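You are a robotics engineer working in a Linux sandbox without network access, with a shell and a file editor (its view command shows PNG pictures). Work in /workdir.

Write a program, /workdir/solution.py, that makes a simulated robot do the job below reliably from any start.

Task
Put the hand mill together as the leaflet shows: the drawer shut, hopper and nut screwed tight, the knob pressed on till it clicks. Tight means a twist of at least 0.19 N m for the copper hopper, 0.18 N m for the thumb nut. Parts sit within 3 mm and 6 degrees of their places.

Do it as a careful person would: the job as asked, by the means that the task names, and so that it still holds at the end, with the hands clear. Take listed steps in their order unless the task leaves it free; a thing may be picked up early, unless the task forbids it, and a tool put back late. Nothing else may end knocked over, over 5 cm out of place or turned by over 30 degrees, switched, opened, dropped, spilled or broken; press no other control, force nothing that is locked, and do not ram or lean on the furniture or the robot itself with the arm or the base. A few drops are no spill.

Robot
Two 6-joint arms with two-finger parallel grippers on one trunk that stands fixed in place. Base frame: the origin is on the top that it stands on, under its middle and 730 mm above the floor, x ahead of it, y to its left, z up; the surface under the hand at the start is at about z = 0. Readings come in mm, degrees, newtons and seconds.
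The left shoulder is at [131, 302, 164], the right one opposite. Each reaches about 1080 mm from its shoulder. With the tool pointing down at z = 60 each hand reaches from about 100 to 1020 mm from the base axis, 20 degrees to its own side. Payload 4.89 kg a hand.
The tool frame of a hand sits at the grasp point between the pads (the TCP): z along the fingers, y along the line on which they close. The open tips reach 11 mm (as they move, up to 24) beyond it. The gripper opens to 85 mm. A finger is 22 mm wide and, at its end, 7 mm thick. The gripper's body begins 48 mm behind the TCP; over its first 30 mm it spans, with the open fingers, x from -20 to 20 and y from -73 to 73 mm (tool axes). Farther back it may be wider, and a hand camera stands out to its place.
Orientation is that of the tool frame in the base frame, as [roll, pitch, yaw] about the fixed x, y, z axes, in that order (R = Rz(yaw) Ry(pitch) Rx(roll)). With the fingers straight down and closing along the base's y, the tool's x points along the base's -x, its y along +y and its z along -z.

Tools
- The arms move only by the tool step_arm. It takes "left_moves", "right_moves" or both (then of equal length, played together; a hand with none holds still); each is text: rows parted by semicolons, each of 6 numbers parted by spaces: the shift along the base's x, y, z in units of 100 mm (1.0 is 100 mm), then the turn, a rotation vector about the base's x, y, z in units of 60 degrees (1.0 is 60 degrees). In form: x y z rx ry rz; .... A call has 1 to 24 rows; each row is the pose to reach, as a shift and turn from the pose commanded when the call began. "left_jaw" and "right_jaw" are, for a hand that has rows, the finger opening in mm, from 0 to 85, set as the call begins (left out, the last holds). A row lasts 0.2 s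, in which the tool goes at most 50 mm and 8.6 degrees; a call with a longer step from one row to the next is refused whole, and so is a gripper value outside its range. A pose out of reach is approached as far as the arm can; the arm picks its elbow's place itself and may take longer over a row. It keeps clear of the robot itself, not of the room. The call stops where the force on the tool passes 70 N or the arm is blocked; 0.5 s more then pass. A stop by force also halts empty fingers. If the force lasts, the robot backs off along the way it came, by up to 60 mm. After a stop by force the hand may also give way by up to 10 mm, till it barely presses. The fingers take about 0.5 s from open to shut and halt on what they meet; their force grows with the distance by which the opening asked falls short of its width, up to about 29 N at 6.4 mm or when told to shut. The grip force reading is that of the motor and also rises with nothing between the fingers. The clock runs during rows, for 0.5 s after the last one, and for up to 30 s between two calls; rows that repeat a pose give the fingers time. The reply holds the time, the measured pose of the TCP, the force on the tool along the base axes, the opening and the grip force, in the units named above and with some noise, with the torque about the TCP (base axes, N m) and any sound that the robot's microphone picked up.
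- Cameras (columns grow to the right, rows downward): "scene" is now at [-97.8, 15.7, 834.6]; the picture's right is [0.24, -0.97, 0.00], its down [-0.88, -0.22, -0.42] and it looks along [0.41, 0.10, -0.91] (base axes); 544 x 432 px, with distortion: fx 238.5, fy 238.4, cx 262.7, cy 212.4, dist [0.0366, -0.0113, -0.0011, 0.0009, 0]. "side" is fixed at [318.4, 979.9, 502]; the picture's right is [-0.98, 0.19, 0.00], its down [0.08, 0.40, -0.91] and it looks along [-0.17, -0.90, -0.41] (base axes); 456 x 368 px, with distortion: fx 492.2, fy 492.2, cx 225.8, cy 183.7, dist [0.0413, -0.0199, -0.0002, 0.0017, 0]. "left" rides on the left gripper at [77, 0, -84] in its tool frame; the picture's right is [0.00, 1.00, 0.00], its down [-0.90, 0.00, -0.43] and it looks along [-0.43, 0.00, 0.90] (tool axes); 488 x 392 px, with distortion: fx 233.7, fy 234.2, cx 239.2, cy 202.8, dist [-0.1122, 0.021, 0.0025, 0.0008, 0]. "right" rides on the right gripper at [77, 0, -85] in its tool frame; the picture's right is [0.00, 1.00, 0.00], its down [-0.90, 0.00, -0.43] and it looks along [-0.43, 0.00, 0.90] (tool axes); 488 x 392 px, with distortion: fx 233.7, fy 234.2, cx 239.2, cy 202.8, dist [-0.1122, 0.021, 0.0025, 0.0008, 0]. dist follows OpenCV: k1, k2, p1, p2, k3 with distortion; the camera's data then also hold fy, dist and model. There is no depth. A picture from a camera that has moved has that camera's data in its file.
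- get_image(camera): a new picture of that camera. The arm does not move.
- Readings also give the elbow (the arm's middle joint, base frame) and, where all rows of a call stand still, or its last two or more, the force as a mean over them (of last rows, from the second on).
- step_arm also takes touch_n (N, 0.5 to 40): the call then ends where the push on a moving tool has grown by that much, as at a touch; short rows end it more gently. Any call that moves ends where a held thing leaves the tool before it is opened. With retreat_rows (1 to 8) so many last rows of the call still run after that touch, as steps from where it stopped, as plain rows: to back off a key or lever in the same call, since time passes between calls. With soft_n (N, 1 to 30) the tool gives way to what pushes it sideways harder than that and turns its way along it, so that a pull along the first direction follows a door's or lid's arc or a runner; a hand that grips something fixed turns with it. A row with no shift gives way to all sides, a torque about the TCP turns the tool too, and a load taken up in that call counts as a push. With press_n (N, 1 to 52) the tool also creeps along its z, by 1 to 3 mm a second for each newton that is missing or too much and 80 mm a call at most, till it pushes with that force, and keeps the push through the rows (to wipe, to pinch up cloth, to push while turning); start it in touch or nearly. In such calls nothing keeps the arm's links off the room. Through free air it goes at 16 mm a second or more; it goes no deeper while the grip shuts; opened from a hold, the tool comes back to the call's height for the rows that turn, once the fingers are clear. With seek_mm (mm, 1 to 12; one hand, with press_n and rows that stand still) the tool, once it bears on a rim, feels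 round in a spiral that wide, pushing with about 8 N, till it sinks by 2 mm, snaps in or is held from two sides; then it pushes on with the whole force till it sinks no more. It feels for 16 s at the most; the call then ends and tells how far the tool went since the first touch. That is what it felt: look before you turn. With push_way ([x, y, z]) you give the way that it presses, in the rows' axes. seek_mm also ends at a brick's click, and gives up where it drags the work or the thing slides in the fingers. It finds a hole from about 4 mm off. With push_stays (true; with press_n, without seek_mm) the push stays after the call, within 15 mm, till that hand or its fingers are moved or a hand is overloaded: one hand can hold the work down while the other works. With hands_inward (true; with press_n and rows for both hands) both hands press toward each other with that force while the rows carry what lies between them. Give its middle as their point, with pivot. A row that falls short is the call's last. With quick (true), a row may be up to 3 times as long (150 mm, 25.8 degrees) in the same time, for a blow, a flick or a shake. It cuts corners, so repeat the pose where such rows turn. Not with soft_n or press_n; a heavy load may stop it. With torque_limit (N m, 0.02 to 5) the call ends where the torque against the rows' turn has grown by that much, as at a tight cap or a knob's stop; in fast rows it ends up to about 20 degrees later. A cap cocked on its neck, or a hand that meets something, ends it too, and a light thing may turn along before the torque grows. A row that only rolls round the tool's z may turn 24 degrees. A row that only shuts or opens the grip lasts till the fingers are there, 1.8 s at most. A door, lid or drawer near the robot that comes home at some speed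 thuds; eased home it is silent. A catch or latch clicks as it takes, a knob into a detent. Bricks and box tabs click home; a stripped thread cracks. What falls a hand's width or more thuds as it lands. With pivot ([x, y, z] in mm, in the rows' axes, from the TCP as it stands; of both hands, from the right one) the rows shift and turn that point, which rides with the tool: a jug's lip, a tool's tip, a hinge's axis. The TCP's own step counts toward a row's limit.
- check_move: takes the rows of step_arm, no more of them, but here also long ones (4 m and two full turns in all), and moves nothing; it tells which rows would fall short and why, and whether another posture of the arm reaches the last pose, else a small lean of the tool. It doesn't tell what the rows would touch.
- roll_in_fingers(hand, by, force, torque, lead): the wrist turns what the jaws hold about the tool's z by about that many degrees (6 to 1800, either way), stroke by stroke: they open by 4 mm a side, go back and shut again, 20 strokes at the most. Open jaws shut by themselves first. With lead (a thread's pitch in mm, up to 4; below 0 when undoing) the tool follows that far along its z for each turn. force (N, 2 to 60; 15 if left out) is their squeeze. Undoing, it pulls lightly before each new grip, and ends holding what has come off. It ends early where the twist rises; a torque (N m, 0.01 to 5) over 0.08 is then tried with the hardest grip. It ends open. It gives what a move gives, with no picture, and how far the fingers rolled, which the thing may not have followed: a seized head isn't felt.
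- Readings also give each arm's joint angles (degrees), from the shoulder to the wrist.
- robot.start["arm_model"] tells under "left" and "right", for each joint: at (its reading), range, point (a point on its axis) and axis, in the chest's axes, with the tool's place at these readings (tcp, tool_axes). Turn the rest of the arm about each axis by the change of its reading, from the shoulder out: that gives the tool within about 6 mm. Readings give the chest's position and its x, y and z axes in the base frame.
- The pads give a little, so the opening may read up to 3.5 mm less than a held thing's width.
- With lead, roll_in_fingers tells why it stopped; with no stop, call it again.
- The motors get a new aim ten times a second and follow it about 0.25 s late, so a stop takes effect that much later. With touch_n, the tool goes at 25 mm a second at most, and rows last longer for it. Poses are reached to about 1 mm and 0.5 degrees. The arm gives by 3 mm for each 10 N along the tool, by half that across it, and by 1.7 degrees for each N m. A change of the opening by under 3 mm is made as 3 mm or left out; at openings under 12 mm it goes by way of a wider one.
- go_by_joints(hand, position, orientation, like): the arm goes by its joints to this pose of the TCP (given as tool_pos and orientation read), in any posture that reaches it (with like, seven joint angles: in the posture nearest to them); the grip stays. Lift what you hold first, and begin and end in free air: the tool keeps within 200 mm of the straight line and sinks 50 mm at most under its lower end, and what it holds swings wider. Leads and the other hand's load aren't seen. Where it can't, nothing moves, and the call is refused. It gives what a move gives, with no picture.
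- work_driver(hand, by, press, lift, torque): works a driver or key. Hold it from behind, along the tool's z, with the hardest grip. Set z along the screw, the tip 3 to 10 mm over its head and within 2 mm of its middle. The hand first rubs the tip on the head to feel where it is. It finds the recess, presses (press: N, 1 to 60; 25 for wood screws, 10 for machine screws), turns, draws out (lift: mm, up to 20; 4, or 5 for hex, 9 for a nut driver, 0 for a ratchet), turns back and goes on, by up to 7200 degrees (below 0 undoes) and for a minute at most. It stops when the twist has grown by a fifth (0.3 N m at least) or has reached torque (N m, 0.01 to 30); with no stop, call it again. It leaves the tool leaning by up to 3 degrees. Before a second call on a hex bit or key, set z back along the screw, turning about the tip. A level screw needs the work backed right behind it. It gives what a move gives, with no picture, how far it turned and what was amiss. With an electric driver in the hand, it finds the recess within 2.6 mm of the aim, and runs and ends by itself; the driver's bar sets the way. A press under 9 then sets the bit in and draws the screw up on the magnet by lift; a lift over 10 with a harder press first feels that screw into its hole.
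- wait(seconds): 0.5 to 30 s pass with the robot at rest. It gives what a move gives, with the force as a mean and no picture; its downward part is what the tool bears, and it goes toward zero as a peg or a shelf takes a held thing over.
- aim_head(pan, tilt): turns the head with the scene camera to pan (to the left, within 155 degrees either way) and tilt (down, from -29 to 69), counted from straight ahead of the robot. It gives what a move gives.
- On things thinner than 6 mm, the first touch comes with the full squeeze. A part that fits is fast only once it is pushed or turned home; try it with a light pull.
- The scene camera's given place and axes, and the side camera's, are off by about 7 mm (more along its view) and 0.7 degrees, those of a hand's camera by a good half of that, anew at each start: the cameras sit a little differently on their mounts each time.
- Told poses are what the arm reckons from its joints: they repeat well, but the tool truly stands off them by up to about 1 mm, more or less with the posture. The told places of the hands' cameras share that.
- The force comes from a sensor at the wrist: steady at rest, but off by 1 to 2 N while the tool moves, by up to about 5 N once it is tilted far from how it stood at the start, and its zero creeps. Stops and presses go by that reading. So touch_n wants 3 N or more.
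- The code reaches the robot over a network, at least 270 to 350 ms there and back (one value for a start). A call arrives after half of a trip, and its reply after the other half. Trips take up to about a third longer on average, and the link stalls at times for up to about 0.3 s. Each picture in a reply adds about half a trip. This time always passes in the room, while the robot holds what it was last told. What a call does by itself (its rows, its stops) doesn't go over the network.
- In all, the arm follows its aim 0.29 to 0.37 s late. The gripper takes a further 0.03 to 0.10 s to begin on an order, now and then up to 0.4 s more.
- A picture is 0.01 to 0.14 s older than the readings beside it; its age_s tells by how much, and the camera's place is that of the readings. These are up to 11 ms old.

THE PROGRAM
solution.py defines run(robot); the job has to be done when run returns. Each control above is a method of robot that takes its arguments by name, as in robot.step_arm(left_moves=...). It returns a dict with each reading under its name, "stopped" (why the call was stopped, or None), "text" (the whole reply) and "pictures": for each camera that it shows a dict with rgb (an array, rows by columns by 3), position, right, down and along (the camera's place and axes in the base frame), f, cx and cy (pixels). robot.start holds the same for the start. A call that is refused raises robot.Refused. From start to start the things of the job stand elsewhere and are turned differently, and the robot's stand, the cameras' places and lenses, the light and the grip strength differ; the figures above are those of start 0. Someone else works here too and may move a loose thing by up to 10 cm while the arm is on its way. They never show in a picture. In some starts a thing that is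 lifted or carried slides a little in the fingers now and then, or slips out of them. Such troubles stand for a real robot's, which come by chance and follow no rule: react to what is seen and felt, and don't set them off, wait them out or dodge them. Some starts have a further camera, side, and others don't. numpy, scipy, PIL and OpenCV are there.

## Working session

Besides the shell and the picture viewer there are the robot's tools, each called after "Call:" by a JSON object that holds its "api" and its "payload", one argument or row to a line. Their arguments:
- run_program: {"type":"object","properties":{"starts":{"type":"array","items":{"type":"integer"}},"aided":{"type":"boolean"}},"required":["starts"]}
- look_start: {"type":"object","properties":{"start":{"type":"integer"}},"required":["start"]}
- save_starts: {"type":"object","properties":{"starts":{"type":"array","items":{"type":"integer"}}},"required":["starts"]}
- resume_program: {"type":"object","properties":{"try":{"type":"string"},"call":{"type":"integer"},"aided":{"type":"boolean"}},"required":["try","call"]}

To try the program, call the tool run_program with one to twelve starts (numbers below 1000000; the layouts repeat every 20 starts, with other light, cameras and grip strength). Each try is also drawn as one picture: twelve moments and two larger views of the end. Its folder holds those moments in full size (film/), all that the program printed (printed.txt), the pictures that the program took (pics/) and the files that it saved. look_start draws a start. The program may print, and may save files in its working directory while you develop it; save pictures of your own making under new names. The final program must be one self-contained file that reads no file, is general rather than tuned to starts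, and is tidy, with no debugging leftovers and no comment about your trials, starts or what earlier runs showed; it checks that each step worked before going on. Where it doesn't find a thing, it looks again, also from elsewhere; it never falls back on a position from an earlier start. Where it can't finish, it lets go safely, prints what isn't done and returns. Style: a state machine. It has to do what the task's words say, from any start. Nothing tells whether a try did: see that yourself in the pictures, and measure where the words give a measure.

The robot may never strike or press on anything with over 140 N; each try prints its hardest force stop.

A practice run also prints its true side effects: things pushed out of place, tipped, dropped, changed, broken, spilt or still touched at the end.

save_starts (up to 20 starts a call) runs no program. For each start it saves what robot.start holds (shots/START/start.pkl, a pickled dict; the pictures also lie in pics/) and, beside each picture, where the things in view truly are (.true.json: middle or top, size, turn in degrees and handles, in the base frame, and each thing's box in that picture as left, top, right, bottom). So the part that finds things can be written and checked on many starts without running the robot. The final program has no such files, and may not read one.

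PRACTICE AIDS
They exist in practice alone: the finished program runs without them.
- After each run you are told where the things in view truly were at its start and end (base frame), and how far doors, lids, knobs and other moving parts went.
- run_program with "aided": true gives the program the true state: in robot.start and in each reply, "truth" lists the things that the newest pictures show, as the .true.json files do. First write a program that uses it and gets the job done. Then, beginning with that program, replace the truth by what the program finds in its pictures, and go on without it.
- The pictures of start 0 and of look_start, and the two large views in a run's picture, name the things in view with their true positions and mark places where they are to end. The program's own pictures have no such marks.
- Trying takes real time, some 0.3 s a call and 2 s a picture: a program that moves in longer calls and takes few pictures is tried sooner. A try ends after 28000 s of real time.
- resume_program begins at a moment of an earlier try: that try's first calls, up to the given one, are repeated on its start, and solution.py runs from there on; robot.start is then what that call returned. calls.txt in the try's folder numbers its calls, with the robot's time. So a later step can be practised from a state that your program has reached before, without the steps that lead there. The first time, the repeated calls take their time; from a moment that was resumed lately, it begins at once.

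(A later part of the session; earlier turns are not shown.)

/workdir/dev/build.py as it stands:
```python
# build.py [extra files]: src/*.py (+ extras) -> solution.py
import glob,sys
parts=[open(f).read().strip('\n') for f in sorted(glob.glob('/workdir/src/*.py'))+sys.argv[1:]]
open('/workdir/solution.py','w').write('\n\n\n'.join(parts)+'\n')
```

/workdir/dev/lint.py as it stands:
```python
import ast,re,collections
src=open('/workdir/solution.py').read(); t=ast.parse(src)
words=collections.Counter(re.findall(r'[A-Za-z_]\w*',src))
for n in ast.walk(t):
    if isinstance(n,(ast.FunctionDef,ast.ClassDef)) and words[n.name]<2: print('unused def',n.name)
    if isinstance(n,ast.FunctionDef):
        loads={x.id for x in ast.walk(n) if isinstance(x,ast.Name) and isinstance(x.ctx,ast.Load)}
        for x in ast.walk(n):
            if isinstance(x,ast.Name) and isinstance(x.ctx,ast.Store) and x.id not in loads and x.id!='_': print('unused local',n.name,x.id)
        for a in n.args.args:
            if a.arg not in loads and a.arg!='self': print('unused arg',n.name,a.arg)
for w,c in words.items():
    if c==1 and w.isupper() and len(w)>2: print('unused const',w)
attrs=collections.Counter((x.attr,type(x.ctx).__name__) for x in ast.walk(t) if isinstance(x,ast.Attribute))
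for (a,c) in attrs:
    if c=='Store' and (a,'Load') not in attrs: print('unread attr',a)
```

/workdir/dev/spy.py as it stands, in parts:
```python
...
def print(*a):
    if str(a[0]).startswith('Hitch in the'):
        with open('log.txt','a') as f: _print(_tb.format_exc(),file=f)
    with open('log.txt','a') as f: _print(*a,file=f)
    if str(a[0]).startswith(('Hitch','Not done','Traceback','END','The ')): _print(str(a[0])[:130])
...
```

```bash
cd /workdir; python3 dev/build.py; python3 dev/lint.py; awk 'length>120 {print FILENAME": "FNR}' solution.py; grep -n -i "truth\|pickle\|open(\|debug\|start [0-9]\|trial" solution.py | head; cp solution.py dev/sol_v4.py.txt; md5sum solution.py; diff dev/sol_v3.py.txt solution.py
```

```text
unused arg limbs eye
unused arg limbs spacing
unused def check
unused def tighten
unused def inspect
unused def recover
unused arg plan earlier
unused const TCP
unused const LUT
unused const INTER_LINEAR
unused const BORDER_REPLICATE
2d78e4c75ba1e205416e00217ea88f56  solution.py
424c424,425
<     Part('brush', BRUSH, tuple(SOCKET), above(0, 24, 34), (Hold(13.8, (0, 57), (44, 36)),), about_y(0, 88)))}
---
>     Part('brush', BRUSH, tuple(SOCKET), above(0, 24, 34),
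>          (Hold(13.8, (0, 57), (44, 36)), Hold(13.8, (0, 57), (22, 10))), about_y(0, 88)))}
1293a1295
>         self.shunned = []     # poses of a hand at which the robot has lately shied from itself
1322a1325,1338
>     def make_way(self, place):
>         """Help the hands to a place: margins shrink, and every other time an arm that overhangs it waits swung back."""
>         for arm in self.arms:
>             usual = arm.linkage.posture(arm.home)
>             swing = norm((place - arm.linkage.base)[:2]) < 260 and np.allclose(arm.waiting, usual)
>             arm.waiting = usual + swing * np.array([50, 0, -35, -35, 0, 0])
>         self.leeway = min(self.leeway + 4, 16)
> 
>     def at_ease(self):
>         """Return to the usual margins and waiting places."""
>         self.leeway, self.shunned = 0, []
>         for arm in self.arms:
>             arm.waiting = arm.linkage.posture(arm.home)
> 
1915a1932,1933
>         if any(max(apart(T, shunned)) < 15 for shunned in self.rig.shunned):
>             return False
2072c2090,2091
<         P, self.near = self.bench.pose(part.name), {part.name}
---
>         self.near = {part.name}
>         P = without_spin(part, self.bench.pose(part.name), turn(Y * -89.9))   # so that grips on a lying part are level
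2244a2264,2265
>         if stop == OUT_OF_REACH:
>             self.rig.shunned.append(arm.pose)
2636c2657,2658
<         self.tries = self.hitches = self.planner.whim = self.rig.leeway = 0
---
>         self.tries = self.hitches = self.planner.whim = 0
>         self.rig.at_ease()
2669c2691
<             self.rig.leeway = min(self.rig.leeway + 4, 16)
---
>             self.rig.make_way(bench.middle(self.part.name))
2692c2714
<             self.rig.leeway = 0
---
>             self.rig.at_ease()
2758c2780
<         if abs(bench.crank_turn()) > 3.5:
---
>         if abs(bench.crank_turn()) > 1.2:
```

Call:
{"api": "run_program", "payload": {
  "starts": [160,161,162,165,170,171,172,175,177,178,176,174]
}}

```text
start 160: the program ran to its end; ended at 1347 s after 527 calls; force stops 0; side effects: none; picture: runs/068_start160/film.png
truly, at the start (base frame, mm): hand mill stand middle [297.0, 102.0, 50.0], turned -91.0 degrees; spice drawer middle [250.0, 253.0, 30.0], turned -91.0 degrees; cone spindle middle [197.0, 369.0, 67.0], turned -167.0 degrees; grinding ring middle [258.0, 422.0, 21.0], turned 0.0 degrees; hopper lid middle [309.0, -52.0, 21.0], turned 80.0 degrees; setting collar middle [426.0, -210.0, 13.0], turned -171.0 degrees; mill crank middle [447.0, 159.0, 11.0], turned -90.0 degrees; mill brush middle [234.0, -165.0, 51.0], turned -91.0 degrees; copper hopper middle [400.0, 292.0, 42.0], turned 33.0 degrees; thumb nut middle [278.0, -161.0, 21.0], turned 9.0 degrees; crank knob middle [139.0, -170.0, 14.0], turned -102.0 degrees; hand mill leaflet middle [577.0, -120.0, 133.0], turned -90.0 degrees; lunch jar leaflet middle [577.0, 320.0, 133.0], turned -90.0 degrees; blue board middle [297.0, 102.0, 6.0], turned -91.0 degrees
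truly, at the end (base frame, mm): hand mill stand middle [300.0, 107.0, 50.0], turned -92.0 degrees; spice drawer middle [297.0, 106.0, 42.0], turned -92.0 degrees; cone spindle middle [315.0, 107.0, 129.0], turned 84.0 degrees; grinding ring middle [315.0, 107.0, 92.0], turned 44.0 degrees; hopper lid middle [315.0, 107.0, 143.0], turned 93.0 degrees; setting collar middle [315.0, 107.0, 158.0], turned -175.0 degrees; mill crank middle [315.0, 69.0, 174.0], turned -91.0 degrees; mill brush middle [282.0, 41.0, 63.0], turned 132.0 degrees; copper hopper middle [315.0, 106.0, 110.0], turned 5.0 degrees; thumb nut middle [315.0, 107.0, 181.0], turned -145.0 degrees; crank knob middle [314.0, 29.0, 188.0], turned -32.0 degrees; lunch jar leaflet middle [577.0, 320.0, 133.0], turned -90.0 degrees; hand mill leaflet middle [577.0, -120.0, 133.0], turned -90.0 degrees
Done: find everything
Done: put the drawer in
Done: shut the drawer
Done: put the spindle in
Done: put the ring in
Done: put the hopper in
Done: screw the hopper tight
Done: put the lid in
Done: put the collar in
Done: put the crank in
Done: put the nut in
Done: screw the nut tight on the held crank
Done: turn the crank to its place
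Done: put the knob in
Done: press the knob on till it clicks
Done: put the brush in
Done: look the mill over
Done: turn the crank to its place

start 161: the program ran to its end; ended at 1345 s after 560 calls; force stops 0; side effects: none; picture: runs/068_start161/film.png
truly, at the start (base frame, mm): hand mill stand middle [350.0, -50.0, 50.0], turned -90.0 degrees; spice drawer middle [302.0, 100.0, 30.0], turned -90.0 degrees; cone spindle middle [357.0, 346.0, 10.0], turned 172.0 degrees; grinding ring middle [424.0, 240.0, 24.0], turned 11.0 degrees; hopper lid middle [477.0, -227.0, 21.0], turned 20.0 degrees; setting collar middle [341.0, -365.0, 14.0], turned -48.0 degrees; mill crank middle [350.0, -192.0, 23.0], turned -54.0 degrees; mill brush middle [290.0, -318.0, 51.0], turned -90.0 degrees; copper hopper middle [430.0, 100.0, 42.0], turned -90.0 degrees; thumb nut middle [448.0, -348.0, 21.0], turned -36.0 degrees; crank knob middle [198.0, -282.0, 13.0], turned 127.0 degrees; lunch jar leaflet middle [627.0, 170.0, 133.0], turned -90.0 degrees; hand mill leaflet middle [627.0, -270.0, 133.0], turned -90.0 degrees; blue board middle [350.0, -50.0, 6.0], turned -90.0 degrees
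truly, at the end (base frame, mm): hand mill stand middle [350.0, -50.0, 50.0], turned -90.0 degrees; spice drawer middle [347.0, -51.0, 42.0], turned -90.0 degrees; cone spindle middle [365.0, -49.0, 129.0], turned 176.0 degrees; grinding ring middle [364.0, -50.0, 92.0], turned -19.0 degrees; hopper lid middle [364.0, -50.0, 143.0], turned 42.0 degrees; setting collar middle [364.0, -49.0, 158.0], turned 156.0 degrees; mill crank middle [365.0, -87.0, 174.0], turned -89.0 degrees; mill brush middle [335.0, -116.0, 63.0], turned 180.0 degrees; copper hopper middle [365.0, -50.0, 110.0], turned -95.0 degrees; thumb nut middle [365.0, -49.0, 181.0], turned -9.0 degrees; crank knob middle [366.0, -127.0, 189.0], turned -163.0 degrees; hand mill leaflet middle [627.0, -270.0, 133.0], turned -90.0 degrees; lunch jar leaflet middle [627.0, 170.0, 133.0], turned -90.0 degrees
Done: find everything
Done: put the drawer in
Done: shut the drawer
Done: put the spindle in
Done: put the ring in
Done: put the hopper in
Done: screw the hopper tight
Done: put the lid in
Done: put the collar in
Done: put the crank in
Hitch: the nut slipped out of the fingers
Done: put the nut in
Done: screw the nut tight on the held crank
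Done: turn the crank to its place
Done: put the knob in
Done: press the knob on till it clicks
Done: put the brush in
Done: look the mill over

start 162: the program ran to its end; ended at 1580 s after 655 calls; force stops 0; side effects: none; picture: runs/068_start162/film.png
truly, at the start (base frame, mm): hand mill stand middle [350.0, -50.0, 50.0], turned -90.0 degrees; spice drawer middle [297.0, 126.0, 30.0], turned 125.0 degrees; cone spindle middle [396.0, 338.0, 10.0], turned 1.0 degrees; grinding ring middle [443.0, 185.0, 24.0], turned -115.0 degrees; hopper lid middle [488.0, -209.0, 18.0], turned -83.0 degrees; setting collar middle [226.0, -74.0, 17.0], turned -146.0 degrees; mill crank middle [306.0, -215.0, 23.0], turned -96.0 degrees; mill brush middle [290.0, -318.0, 51.0], turned -90.0 degrees; copper hopper middle [426.0, 86.0, 42.0], turned 20.0 degrees; thumb nut middle [390.0, -335.0, 21.0], turned -111.0 degrees; crank knob middle [498.0, -338.0, 13.0], turned -86.0 degrees; lunch jar leaflet middle [627.0, 170.0, 133.0], turned -90.0 degrees; hand mill leaflet middle [627.0, -270.0, 133.0], turned -90.0 degrees; blue board middle [350.0, -50.0, 6.0], turned -90.0 degrees
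truly, at the end (base frame, mm): hand mill stand middle [350.0, -50.0, 50.0], turned -90.0 degrees; spice drawer middle [347.0, -49.0, 42.0], turned -90.0 degrees; cone spindle middle [365.0, -49.0, 129.0], turned 175.0 degrees; grinding ring middle [365.0, -50.0, 92.0], turned -177.0 degrees; hopper lid middle [365.0, -50.0, 143.0], turned -52.0 degrees; setting collar middle [364.0, -49.0, 158.0], turned -30.0 degrees; mill crank middle [365.0, -87.0, 174.0], turned -90.0 degrees; mill brush middle [334.0, -116.0, 63.0], turned -180.0 degrees; copper hopper middle [365.0, -50.0, 110.0], turned 15.0 degrees; thumb nut middle [365.0, -49.0, 181.0], turned 103.0 degrees; crank knob middle [365.0, -127.0, 189.0], turned -117.0 degrees; hand mill leaflet middle [627.0, -270.0, 133.0], turned -90.0 degrees; lunch jar leaflet middle [627.0, 170.0, 133.0], turned -90.0 degrees
Done: find everything
Hitch: the fingers did not close on the drawer
Done: put the drawer in
Done: shut the drawer
Done: put the spindle in
Hitch: the ring slipped out of the fingers
Done: put the ring in
Done: put the hopper in
Done: screw the hopper tight
Done: put the lid in
Done: put the collar in
Done: put the crank in
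Done: put the nut in
Done: screw the nut tight on the held crank
Done: turn the crank to its place
Hitch: the knob slipped out of the fingers
Done: put the knob in
Done: press the knob on till it clicks
Done: put the brush in
Done: look the mill over

start 165: the program ran to its end; ended at 1370 s after 555 calls; force stops 0; side effects: none; picture: runs/068_start165/film.png
truly, at the start (base frame, mm): hand mill stand middle [250.0, -50.0, 50.0], turned -90.0 degrees; spice drawer middle [202.0, 100.0, 30.0], turned -90.0 degrees; cone spindle middle [224.0, 346.0, 10.0], turned 178.0 degrees; grinding ring middle [229.0, 187.0, 24.0], turned -79.0 degrees; hopper lid middle [322.0, -264.0, 21.0], turned -26.0 degrees; setting collar middle [121.0, -137.0, 17.0], turned -115.0 degrees; mill crank middle [221.0, -231.0, 23.0], turned 104.0 degrees; mill brush middle [190.0, -318.0, 51.0], turned -90.0 degrees; copper hopper middle [342.0, 101.0, 42.0], turned -113.0 degrees; thumb nut middle [79.0, 152.0, 9.0], turned -103.0 degrees; crank knob middle [251.0, -324.0, 28.0], turned -19.0 degrees; lunch jar leaflet middle [527.0, 170.0, 133.0], turned -90.0 degrees; hand mill leaflet middle [506.0, -335.0, 133.0], turned -87.0 degrees; blue board middle [250.0, -50.0, 6.0], turned -90.0 degrees
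truly, at the end (base frame, mm): hand mill stand middle [250.0, -50.0, 50.0], turned -90.0 degrees; spice drawer middle [247.0, -49.0, 42.0], turned -90.0 degrees; cone spindle middle [265.0, -49.0, 129.0], turned 176.0 degrees; grinding ring middle [265.0, -50.0, 92.0], turned -94.0 degrees; hopper lid middle [265.0, -49.0, 143.0], turned 32.0 degrees; setting collar middle [265.0, -49.0, 158.0], turned 105.0 degrees; mill crank middle [265.0, -87.0, 174.0], turned -89.0 degrees; mill brush middle [234.0, -116.0, 63.0], turned 105.0 degrees; copper hopper middle [265.0, -50.0, 110.0], turned -122.0 degrees; thumb nut middle [265.0, -49.0, 181.0], turned -173.0 degrees; crank knob middle [266.0, -127.0, 189.0], turned 54.0 degrees; hand mill leaflet middle [506.0, -335.0, 133.0], turned -87.0 degrees; lunch jar leaflet middle [527.0, 170.0, 133.0], turned -90.0 degrees
Done: find everything
Done: put the drawer in
Done: shut the drawer
Done: put the spindle in
Done: put the ring in
Done: put the hopper in
Done: screw the hopper tight
Done: put the lid in
Done: put the collar in
Done: put the crank in
Done: put the nut in
Done: screw the nut tight on the held crank
Done: turn the crank to its place
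Done: put the knob in
Done: press the knob on till it clicks
Done: put the brush in
Done: look the mill over
Hitch: the crank is not to be seen in the mill
Done: turn the crank to its place

start 170: the program ran to its end; ended at 1408 s after 610 calls; force stops 0; side effects: none; picture: runs/068_start170/film.png
truly, at the start (base frame, mm): hand mill stand middle [406.0, -58.0, 50.0], turned -172.0 degrees; spice drawer middle [302.0, 100.0, 30.0], turned -90.0 degrees; cone spindle middle [237.0, 187.0, 67.0], turned 104.0 degrees; grinding ring middle [342.0, 229.0, 24.0], turned 76.0 degrees; hopper lid middle [474.0, -226.0, 21.0], turned 5.0 degrees; setting collar middle [215.0, -213.0, 14.0], turned -155.0 degrees; mill crank middle [345.0, -223.0, 23.0], turned -90.0 degrees; mill brush middle [290.0, -318.0, 51.0], turned -90.0 degrees; copper hopper middle [463.0, 100.0, 42.0], turned -68.0 degrees; thumb nut middle [234.0, -327.0, 21.0], turned -76.0 degrees; crank knob middle [186.0, -154.0, 13.0], turned 91.0 degrees; lunch jar leaflet middle [627.0, 170.0, 133.0], turned -90.0 degrees; hand mill leaflet middle [627.0, -270.0, 133.0], turned -90.0 degrees; blue board middle [350.0, -50.0, 6.0], turned -90.0 degrees
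truly, at the end (base frame, mm): hand mill stand middle [406.0, -58.0, 50.0], turned -172.0 degrees; spice drawer middle [406.0, -55.0, 42.0], turned -172.0 degrees; cone spindle middle [408.0, -72.0, 129.0], turned -88.0 degrees; grinding ring middle [408.0, -74.0, 92.0], turned 53.0 degrees; hopper lid middle [408.0, -72.0, 143.0], turned 10.0 degrees; setting collar middle [409.0, -72.0, 158.0], turned 13.0 degrees; mill crank middle [371.0, -77.0, 174.0], turned -172.0 degrees; mill brush middle [338.0, -51.0, 63.0], turned 98.0 degrees; copper hopper middle [408.0, -73.0, 110.0], turned -83.0 degrees; thumb nut middle [408.0, -72.0, 181.0], turned 12.0 degrees; crank knob middle [331.0, -83.0, 189.0], turned 18.0 degrees; hand mill leaflet middle [627.0, -270.0, 133.0], turned -90.0 degrees; lunch jar leaflet middle [627.0, 170.0, 133.0], turned -90.0 degrees
Done: find everything
Done: put the drawer in
Done: shut the drawer
Done: put the spindle in
Done: put the ring in
Done: put the hopper in
Done: screw the hopper tight
Done: put the lid in
Done: put the collar in
Done: put the crank in
Done: put the nut in
Done: screw the nut tight on the held crank
Done: turn the crank to its place
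Hitch: the knob does not go in
Done: put the knob in
Done: press the knob on till it clicks
Done: put the brush in
Done: look the mill over
Done: turn the crank to its place

start 171: the program ran to its end; ended at 7588 s after 2870 calls; force stops 0; side effects: mill nut on the floor; picture: runs/068_start171/film.png
truly, at the start (base frame, mm): hand mill stand middle [393.0, 100.0, 50.0], turned -90.0 degrees; spice drawer middle [302.0, 250.0, 30.0], turned -90.0 degrees; cone spindle middle [353.0, 362.0, 67.0], turned 93.0 degrees; grinding ring middle [434.0, 345.0, 24.0], turned -94.0 degrees; hopper lid middle [471.0, -74.0, 21.0], turned 176.0 degrees; setting collar middle [407.0, -189.0, 17.0], turned 81.0 degrees; mill crank middle [336.0, -59.0, 23.0], turned 141.0 degrees; mill brush middle [290.0, -168.0, 51.0], turned -90.0 degrees; copper hopper middle [467.0, 236.0, 42.0], turned 157.0 degrees; thumb nut middle [243.0, -206.0, 21.0], turned 172.0 degrees; crank knob middle [512.0, -147.0, 13.0], turned 131.0 degrees; hand mill leaflet middle [628.0, -142.0, 133.0], turned -90.0 degrees; lunch jar leaflet middle [627.0, 320.0, 133.0], turned -90.0 degrees; blue board middle [350.0, 100.0, 6.0], turned -90.0 degrees
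truly, at the end (base frame, mm): hand mill stand middle [393.0, 100.0, 50.0], turned -90.0 degrees; spice drawer middle [390.0, 101.0, 42.0], turned -90.0 degrees; cone spindle middle [408.0, 101.0, 129.0], turned -25.0 degrees; grinding ring middle [408.0, 100.0, 92.0], turned -138.0 degrees; hopper lid middle [408.0, 101.0, 143.0], turned -169.0 degrees; setting collar middle [407.0, 101.0, 159.0], turned 48.0 degrees; mill crank middle [424.0, 136.0, 171.0], turned 65.0 degrees; mill brush middle [290.0, -168.0, 51.0], turned -90.0 degrees; copper hopper middle [408.0, 100.0, 110.0], turned 139.0 degrees; thumb nut middle [-310.0, -496.0, -717.0], turned 52.0 degrees; crank knob middle [512.0, -147.0, 13.0], turned 131.0 degrees; lunch jar leaflet middle [627.0, 320.0, 133.0], turned -90.0 degrees; hand mill leaflet middle [628.0, -142.0, 133.0], turned -90.0 degrees
Done: find everything
Done: put the drawer in
Done: shut the drawer
Done: put the spindle in
Done: put the ring in
Done: put the hopper in
Done: screw the hopper tight
Done: put the lid in
Done: put the collar in
Hitch: the crank slipped out of the fingers
Hitch: the crank slipped out of the fingers
Done: put the crank in
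Hitch: the nut slipped out of the fingers
Hitch: not to be seen: nut
Hitch: not to be seen: nut
Hitch: not to be seen: nut
Hitch: not to be seen: nut
Hitch: not to be seen: nut
Hitch: not to be seen: nut
Hitch: not to be seen: nut
Hitch: not to be seen: nut
Hitch: not to be seen: nut
Hitch: not to be seen: nut
Hitch: not to be seen: nut
Hitch: not to be seen: nut
Hitch: not to be seen: nut
Hitch: not to be seen: nut
Hitch: not to be seen: nut
Hitch: not to be seen: nut
Hitch: not to be seen: nut
Hitch: not to be seen: nut
Hitch: not to be seen: nut
Hitch: not to be seen: nut
Hitch: not to be seen: nut
Hitch: not to be seen: nut
Not done: put the nut in
Not done: screw the nut tight on the held crank
Not done: turn the crank to its place
Not done: put the knob in
Not done: press the knob on till it clicks
Not done: put the brush in
Not done: look the mill over

start 172: the program ran to its end; ended at 1218 s after 484 calls; force stops 0; side effects: none; picture: runs/068_start172/film.png
truly, at the start (base frame, mm): hand mill stand middle [295.0, -25.0, 50.0], turned -90.0 degrees; spice drawer middle [247.0, 125.0, 30.0], turned -90.0 degrees; cone spindle middle [403.0, 253.0, 67.0], turned -126.0 degrees; grinding ring middle [254.0, 232.0, 24.0], turned -109.0 degrees; hopper lid middle [370.0, -174.0, 21.0], turned -90.0 degrees; setting collar middle [200.0, -150.0, 17.0], turned 116.0 degrees; mill crank middle [290.0, -198.0, 23.0], turned -90.0 degrees; mill brush middle [236.0, -293.0, 51.0], turned -90.0 degrees; copper hopper middle [417.0, 120.0, 42.0], turned 69.0 degrees; thumb nut middle [172.0, -89.0, 21.0], turned -55.0 degrees; crank knob middle [411.0, -263.0, 28.0], turned 35.0 degrees; hand mill leaflet middle [565.0, -234.0, 133.0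], turned -92.0 degrees; lunch jar leaflet middle [577.0, 220.0, 133.0], turned -90.0 degrees; blue board middle [295.0, -25.0, 6.0], turned -90.0 degrees
truly, at the end (base frame, mm): hand mill stand middle [295.0, -25.0, 50.0], turned -90.0 degrees; spice drawer middle [292.0, -25.0, 42.0], turned -90.0 degrees; cone spindle middle [310.0, -24.0, 129.0], turned -5.0 degrees; grinding ring middle [310.0, -24.0, 92.0], turned -124.0 degrees; hopper lid middle [310.0, -24.0, 143.0], turned -56.0 degrees; setting collar middle [310.0, -24.0, 158.0], turned -59.0 degrees; mill crank middle [310.0, -62.0, 174.0], turned -90.0 degrees; mill brush middle [281.0, -91.0, 63.0], turned 151.0 degrees; copper hopper middle [310.0, -25.0, 110.0], turned 59.0 degrees; thumb nut middle [310.0, -24.0, 181.0], turned 113.0 degrees; crank knob middle [310.0, -102.0, 189.0], turned 124.0 degrees; hand mill leaflet middle [565.0, -234.0, 133.0], turned -92.0 degrees; lunch jar leaflet middle [577.0, 220.0, 133.0], turned -90.0 degrees
Done: find everything
Done: put the drawer in
Done: shut the drawer
Done: put the spindle in
Done: put the ring in
Done: put the hopper in
Done: screw the hopper tight
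Done: put the lid in
Done: put the collar in
Done: put the crank in
Done: put the nut in
Done: screw the nut tight on the held crank
Hitch: the crank is not to be seen in the mill
Hitch: the crank is not to be seen in the mill
Done: turn the crank to its place
Done: put the knob in
Done: press the knob on till it clicks
Done: put the brush in
Done: look the mill over

start 175: the program ran to its end; ended at 1259 s after 493 calls; force stops 0; side effects: none; picture: runs/068_start175/film.png
truly, at the start (base frame, mm): hand mill stand middle [228.0, 54.0, 50.0], turned 104.0 degrees; spice drawer middle [202.0, 200.0, 30.0], turned -90.0 degrees; cone spindle middle [438.0, 328.0, 49.0], turned -67.0 degrees; grinding ring middle [297.0, 337.0, 24.0], turned -13.0 degrees; hopper lid middle [372.0, -97.0, 21.0], turned -7.0 degrees; setting collar middle [286.0, -267.0, 13.0], turned 37.0 degrees; mill crank middle [248.0, -157.0, 23.0], turned -90.0 degrees; mill brush middle [190.0, -218.0, 51.0], turned -90.0 degrees; copper hopper middle [376.0, 248.0, 42.0], turned 61.0 degrees; thumb nut middle [107.0, -92.0, 9.0], turned -80.0 degrees; crank knob middle [354.0, -251.0, 28.0], turned -42.0 degrees; hand mill leaflet middle [527.0, -189.0, 133.0], turned -92.0 degrees; lunch jar leaflet middle [527.0, 270.0, 133.0], turned -90.0 degrees
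truly, at the end (base frame, mm): hand mill stand middle [227.0, 54.0, 50.0], turned 104.0 degrees; spice drawer middle [230.0, 54.0, 42.0], turned 104.0 degrees; cone spindle middle [213.0, 50.0, 129.0], turned 100.0 degrees; grinding ring middle [212.0, 50.0, 92.0], turned -58.0 degrees; hopper lid middle [213.0, 50.0, 143.0], turned 22.0 degrees; setting collar middle [213.0, 49.0, 158.0], turned 43.0 degrees; mill crank middle [203.0, 86.0, 174.0], turned 105.0 degrees; mill brush middle [225.0, 122.0, 63.0], turned -31.0 degrees; copper hopper middle [212.0, 50.0, 110.0], turned 7.0 degrees; thumb nut middle [213.0, 50.0, 181.0], turned -25.0 degrees; crank knob middle [192.0, 125.0, 189.0], turned 68.0 degrees; lunch jar leaflet middle [527.0, 270.0, 133.0], turned -90.0 degrees; hand mill leaflet middle [527.0, -189.0, 133.0], turned -92.0 degrees
Done: find everything
Done: put the drawer in
Done: shut the drawer
Done: put the spindle in
Done: put the ring in
Hitch: the hopper slipped out of the fingers
Done: put the hopper in
Done: screw the hopper tight
Done: put the lid in
Done: put the collar in
Done: put the crank in
Done: put the nut in
Done: screw the nut tight on the held crank
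Done: turn the crank to its place
Done: put the knob in
Hitch: the knob is not to be seen in the mill
Done: press the knob on till it clicks
Done: put the brush in
Done: look the mill over

start 177: the program ran to its end; ended at 1213 s after 489 calls; force stops 0; side effects: none; picture: runs/068_start177/film.png
truly, at the start (base frame, mm): hand mill stand middle [389.0, -30.0, 50.0], turned -7.0 degrees; spice drawer middle [303.0, 139.0, 30.0], turned -92.0 degrees; cone spindle middle [220.0, -69.0, 67.0], turned 8.0 degrees; grinding ring middle [242.0, 20.0, 24.0], turned 27.0 degrees; hopper lid middle [415.0, -166.0, 21.0], turned -92.0 degrees; setting collar middle [324.0, -295.0, 17.0], turned 100.0 degrees; mill crank middle [334.0, -185.0, 23.0], turned -92.0 degrees; mill brush middle [275.0, -278.0, 51.0], turned -92.0 degrees; copper hopper middle [404.0, 112.0, 42.0], turned -4.0 degrees; thumb nut middle [462.0, -248.0, 21.0], turned 95.0 degrees; crank knob middle [263.0, -234.0, 28.0], turned 9.0 degrees; lunch jar leaflet middle [627.0, 220.0, 133.0], turned -90.0 degrees; hand mill leaflet middle [607.0, -224.0, 133.0], turned -89.0 degrees; blue board middle [346.0, -13.0, 6.0], turned -92.0 degrees
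truly, at the end (base frame, mm): hand mill stand middle [388.0, -30.0, 50.0], turned -7.0 degrees; spice drawer middle [388.0, -33.0, 42.0], turned -7.0 degrees; cone spindle middle [389.0, -15.0, 129.0], turned -13.0 degrees; grinding ring middle [389.0, -16.0, 92.0], turned 35.0 degrees; hopper lid middle [390.0, -15.0, 143.0], turned -74.0 degrees; setting collar middle [389.0, -15.0, 158.0], turned 120.0 degrees; mill crank middle [427.0, -20.0, 174.0], turned -7.0 degrees; mill brush middle [452.0, -53.0, 63.0], turned -114.0 degrees; copper hopper middle [390.0, -16.0, 110.0], turned -3.0 degrees; thumb nut middle [389.0, -15.0, 181.0], turned 38.0 degrees; crank knob middle [467.0, -25.0, 189.0], turned 46.0 degrees; hand mill leaflet middle [607.0, -224.0, 133.0], turned -89.0 degrees; lunch jar leaflet middle [627.0, 220.0, 133.0], turned -90.0 degrees
Done: find everything
Done: put the drawer in
Done: shut the drawer
Done: put the spindle in
Done: put the ring in
Done: put the hopper in
Done: screw the hopper tight
Done: put the lid in
Done: put the collar in
Done: put the crank in
Done: put the nut in
Done: screw the nut tight on the held crank
Done: turn the crank to its place
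Done: put the knob in
Done: press the knob on till it clicks
Done: put the brush in
Done: look the mill over

start 178: the program ran to its end; ended at 1260 s after 523 calls; force stops 0; side effects: none; picture: runs/068_start178/film.png
truly, at the start (base frame, mm): hand mill stand middle [300.0, -100.0, 50.0], turned -90.0 degrees; spice drawer middle [252.0, 50.0, 30.0], turned -90.0 degrees; cone spindle middle [399.0, 208.0, 67.0], turned -70.0 degrees; grinding ring middle [272.0, 174.0, 24.0], turned -80.0 degrees; hopper lid middle [437.0, -303.0, 19.0], turned -79.0 degrees; setting collar middle [438.0, -374.0, 13.0], turned 30.0 degrees; mill crank middle [295.0, -273.0, 23.0], turned -90.0 degrees; mill brush middle [240.0, -368.0, 51.0], turned -90.0 degrees; copper hopper middle [389.0, 107.0, 42.0], turned 177.0 degrees; thumb nut middle [159.0, -338.0, 15.0], turned -101.0 degrees; crank knob middle [187.0, -260.0, 28.0], turned 65.0 degrees; hand mill leaflet middle [578.0, -336.0, 133.0], turned -90.0 degrees; lunch jar leaflet middle [577.0, 120.0, 133.0], turned -90.0 degrees; blue board middle [300.0, -100.0, 6.0], turned -90.0 degrees
truly, at the end (base frame, mm): hand mill stand middle [300.0, -100.0, 50.0], turned -90.0 degrees; spice drawer middle [297.0, -100.0, 42.0], turned -90.0 degrees; cone spindle middle [315.0, -99.0, 129.0], turned 85.0 degrees; grinding ring middle [314.0, -100.0, 92.0], turned -95.0 degrees; hopper lid middle [315.0, -100.0, 143.0], turned -45.0 degrees; setting collar middle [315.0, -99.0, 158.0], turned -121.0 degrees; mill crank middle [315.0, -137.0, 174.0], turned -90.0 degrees; mill brush middle [285.0, -167.0, 63.0], turned 151.0 degrees; copper hopper middle [315.0, -100.0, 110.0],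 turned 173.0 degrees; thumb nut middle [315.0, -99.0, 181.0], turned 115.0 degrees; crank knob middle [315.0, -177.0, 188.0], turned 108.0 degrees; hand mill leaflet middle [578.0, -336.0, 133.0], turned -90.0 degrees; lunch jar leaflet middle [577.0, 120.0, 133.0], turned -90.0 degrees
Done: find everything
Done: put the drawer in
Done: shut the drawer
Done: put the spindle in
Done: put the ring in
Done: put the hopper in
Done: screw the hopper tight
Done: put the lid in
Done: put the collar in
Done: put the crank in
Hitch: no hand can take the nut
Done: put the nut in
Done: screw the nut tight on the held crank
Done: turn the crank to its place
Done: put the knob in
Done: press the knob on till it clicks
Done: put the brush in
Done: look the mill over

start 176: the program ran to its end; ended at 1761 s after 651 calls; force stops 0; side effects: none; picture: runs/068_start176/film.png
truly, at the start (base frame, mm): hand mill stand middle [314.0, 83.0, 50.0], turned -96.0 degrees; spice drawer middle [354.0, 278.0, 30.0], turned 179.0 degrees; cone spindle middle [152.0, 316.0, 10.0], turned 87.0 degrees; grinding ring middle [264.0, 403.0, 24.0], turned 121.0 degrees; hopper lid middle [436.0, -79.0, 21.0], turned 84.0 degrees; setting collar middle [336.0, -192.0, 17.0], turned -4.0 degrees; mill crank middle [338.0, -83.0, 23.0], turned -92.0 degrees; mill brush middle [279.0, -175.0, 51.0], turned -92.0 degrees; copper hopper middle [450.0, 223.0, 42.0], turned -157.0 degrees; thumb nut middle [246.0, -52.0, 21.0], turned 123.0 degrees; crank knob middle [187.0, -124.0, 13.0], turned -87.0 degrees; hand mill leaflet middle [620.0, -136.0, 133.0], turned -90.0 degrees; lunch jar leaflet middle [627.0, 320.0, 133.0], turned -90.0 degrees
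truly, at the end (base frame, mm): hand mill stand middle [314.0, 84.0, 50.0], turned -96.0 degrees; spice drawer middle [311.0, 85.0, 42.0], turned -96.0 degrees; cone spindle middle [329.0, 83.0, 129.0], turned -11.0 degrees; grinding ring middle [329.0, 83.0, 92.0], turned 70.0 degrees; hopper lid middle [329.0, 83.0, 143.0], turned 112.0 degrees; setting collar middle [329.0, 84.0, 158.0], turned -120.0 degrees; mill crank middle [325.0, 45.0, 174.0], turned -96.0 degrees; mill brush middle [292.0, 20.0, 63.0], turned 126.0 degrees; copper hopper middle [329.0, 82.0, 110.0], turned -172.0 degrees; thumb nut middle [329.0, 83.0, 181.0], turned -55.0 degrees; crank knob middle [321.0, 6.0, 189.0], turned 4.0 degrees; lunch jar leaflet middle [627.0, 320.0, 133.0], turned -90.0 degrees; hand mill leaflet middle [620.0, -136.0, 133.0], turned -90.0 degrees
Done: find everything
Done: put the drawer in
Done: shut the drawer
Done: put the spindle in
Done: put the ring in
Done: put the hopper in
Done: screw the hopper tight
Done: put the lid in
Done: put the collar in
Hitch: the crank slipped out of the fingers
Hitch: the crank slipped out of the fingers
Done: put the crank in
Done: put the nut in
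Done: screw the nut tight on the held crank
Done: turn the crank to its place
Done: put the knob in
Done: press the knob on till it clicks
Done: put the brush in
Done: look the mill over

start 174: the program ran to its end; ended at 2072 s after 885 calls; force stops 0; side effects: none; picture: runs/068_start174/film.png
truly, at the start (base frame, mm): hand mill stand middle [250.0, -50.0, 50.0], turned -90.0 degrees; spice drawer middle [200.0, 123.0, 30.0], turned 126.0 degrees; cone spindle middle [44.0, -67.0, 10.0], turned 88.0 degrees; grinding ring middle [326.0, 186.0, 24.0], turned -45.0 degrees; hopper lid middle [262.0, -264.0, 21.0], turned -4.0 degrees; setting collar middle [268.0, -365.0, 14.0], turned -167.0 degrees; mill crank middle [397.0, -197.0, 11.0], turned -88.0 degrees; mill brush middle [190.0, -318.0, 51.0], turned -90.0 degrees; copper hopper middle [316.0, 103.0, 42.0], turned -180.0 degrees; thumb nut middle [111.0, -180.0, 15.0], turned 29.0 degrees; crank knob middle [379.0, -310.0, 28.0], turned 37.0 degrees; hand mill leaflet middle [522.0, -296.0, 133.0], turned -92.0 degrees; lunch jar leaflet middle [527.0, 170.0, 133.0], turned -90.0 degrees
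truly, at the end (base frame, mm): hand mill stand middle [250.0, -50.0, 50.0], turned -90.0 degrees; spice drawer middle [247.0, -49.0, 42.0], turned -90.0 degrees; cone spindle middle [265.0, -49.0, 129.0], turned 178.0 degrees; grinding ring middle [265.0, -50.0, 92.0], turned -98.0 degrees; hopper lid middle [265.0, -49.0, 143.0], turned 40.0 degrees; setting collar middle [265.0, -49.0, 158.0], turned 98.0 degrees; mill crank middle [267.0, -87.0, 174.0], turned -87.0 degrees; mill brush middle [235.0, -115.0, 63.0], turned 105.0 degrees; copper hopper middle [265.0, -50.0, 110.0], turned 174.0 degrees; thumb nut middle [265.0, -49.0, 181.0], turned -111.0 degrees; crank knob middle [269.0, -127.0, 189.0], turned -160.0 degrees; hand mill leaflet middle [522.0, -296.0, 133.0], turned -92.0 degrees; lunch jar leaflet middle [527.0, 170.0, 133.0], turned -90.0 degrees
Done: find everything
Done: put the drawer in
Done: shut the drawer
Done: put the spindle in
Hitch: the ring slipped out of the fingers
Hitch: the fingers did not close on the ring
Done: put the ring in
Done: put the hopper in
Done: screw the hopper tight
Done: put the lid in
Done: put the collar in
Hitch: the crank slipped out of the fingers
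Done: put the crank in
Done: put the nut in
Done: screw the nut tight on the held crank
Done: turn the crank to its place
Hitch: the knob does not go in
Hitch: the knob slipped out of the fingers
Done: put the knob in
Done: press the knob on till it clicks
Done: put the brush in
Done: look the mill over
Hitch: no hand gets to the mill for this step
Hitch: no hand gets to the mill for this step
Hitch: no hand gets to the mill for this step
Hitch: no hand gets to the mill for this step
Hitch: no hand gets to the mill for this step
Hitch: no hand gets to the mill for this step
Hitch: no hand gets to the mill for this step
Hitch: no hand gets to the mill for this step
Hitch: no hand gets to the mill for this step
Hitch: no hand gets to the mill for this step
Hitch: no hand gets to the mill for this step
Hitch: no hand gets to the mill for this step
Hitch: no hand gets to the mill for this step
Hitch: no hand gets to the mill for this step
Done: turn the crank to its place
```

```bash
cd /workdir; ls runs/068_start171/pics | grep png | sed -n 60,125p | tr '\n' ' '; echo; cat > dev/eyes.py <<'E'
import json,glob,sys,numpy as np
d=sys.argv[1]; a,b=int(sys.argv[2]),int(sys.argv[3])
for f in sorted(glob.glob(d+'/pics/*.json'),key=lambda f:int(f.split('/')[-1].split('_')[0])):
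    n=int(f.split('/')[-1].split('_')[0])
    if a<=n<=b:
        j=json.load(open(f)); print(f.split('/')[-1][:-5],np.round(j['position']),np.round(j['along'],2))
E
python3 dev/eyes.py runs/068_start171 330 470
```

```text
1075_right.png 1078_right.png 1081_right.png 1083_right.png 1086_right.png 1088_right.png 108_left.png 1091_right.png 1094_left.png 1096_left.png 1099_left.png 1101_left.png 1103_left.png 1105_left.png 1107_left.png 1110_right.png 1112_right.png 1114_right.png 1116_right.png 1119_right.png 1122_right.png 1124_right.png 1127_right.png 1129_right.png 1131_right.png 1134_left.png 1136_left.png 1138_left.png 1141_left.png 1146_left.png 1148_left.png 1150_left.png 1153_right.png 1155_right.png 1157_right.png 1160_right.png 1163_right.png 1165_right.png 1167_right.png 1170_left.png 1172_left.png 1175_left.png 1177_left.png 1179_left.png 117_left.png 1181_left.png 1183_left.png 1186_right.png 1188_right.png 1190_right.png 1193_right.png 1196_right.png 1198_right.png 119_left.png 1200_right.png 1205_left.png 1207_left.png 1210_left.png 1214_left.png 1217_left.png 1219_left.png 1221_left.png 1225_right.png 1228_right.png 1230_right.png 1232_right.png 
334_right [385.  52. 298.] [-0.09 -0.65 -0.76]
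336_right [ 256. -109.  308.] [ 0.57  0.13 -0.82]
338_right [ 440. -202.  298.] [-0.35  0.55 -0.76]
341_right [387.  13. 197.] [-0.35 -0.55 -0.76]
344_right [240. -37. 189.] [ 0.69 -0.17 -0.7 ]
346_right [ 348. -146.  197.] [-0.07  0.64 -0.76]
349_right [309. -36. 192.] [ 0.34 -0.27 -0.9 ]
359_right [387.  52. 297.] [-0.09 -0.65 -0.76]
362_right [ 258. -109.  308.] [ 0.56  0.12 -0.82]
364_right [ 442. -202.  296.] [-0.35  0.55 -0.76]
367_right [383.  14. 196.] [-0.33 -0.56 -0.76]
369_right [240. -42. 189.] [ 0.7  -0.13 -0.7 ]
371_right [ 354. -147.  197.] [-0.11  0.64 -0.76]
375_right [309. -36. 192.] [ 0.34 -0.27 -0.9 ]
388_right [447. 167. 306.] [-0.22 -0.38 -0.9 ]
415_right [448. 167. 331.] [-0.22 -0.38 -0.9 ]
417_right [ 300. -105.  177.] [-0.37 -0.68 -0.64]
419_right [ 222. -203.  214.] [ 0.35 -0.06 -0.94]
421_right [ 260. -293.  194.] [-0.12  0.64 -0.76]
424_right [ 270. -306.  178.] [-0.15  0.56 -0.82]
435_right [316. -40. 268.] [-0.3  -0.71 -0.63]
437_right [ 210. -209.  328.] [ 0.34 -0.02 -0.94]
439_right [ 286. -342.  297.] [-0.2   0.62 -0.76]
442_left [335. 431. 311.] [ 0.43 -0.   -0.9 ]
444_left [292. 366. 312.] [-0.    0.43 -0.9 ]
447_left [154. 205. 318.] [ 0.23 -0.13 -0.96]
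450_left [344. 407. 305.] [-0.5  -0.09 -0.86]
454_left [444. 225. 319.] [-0.24 -0.6  -0.76]
456_left [237. 108. 305.] [ 0.71 -0.02 -0.7 ]
458_left [434. -26. 318.] [-0.19  0.62 -0.76]
461_right [ 336. -231.  312.] [ 0.43  0.   -0.9 ]
463_right [ 292. -165.  312.] [ 0.   -0.43 -0.9 ]
465_right [154.  -5. 318.] [ 0.23  0.13 -0.96]
469_right [ 340. -242.  334.] [-0.44  0.25 -0.86]
```

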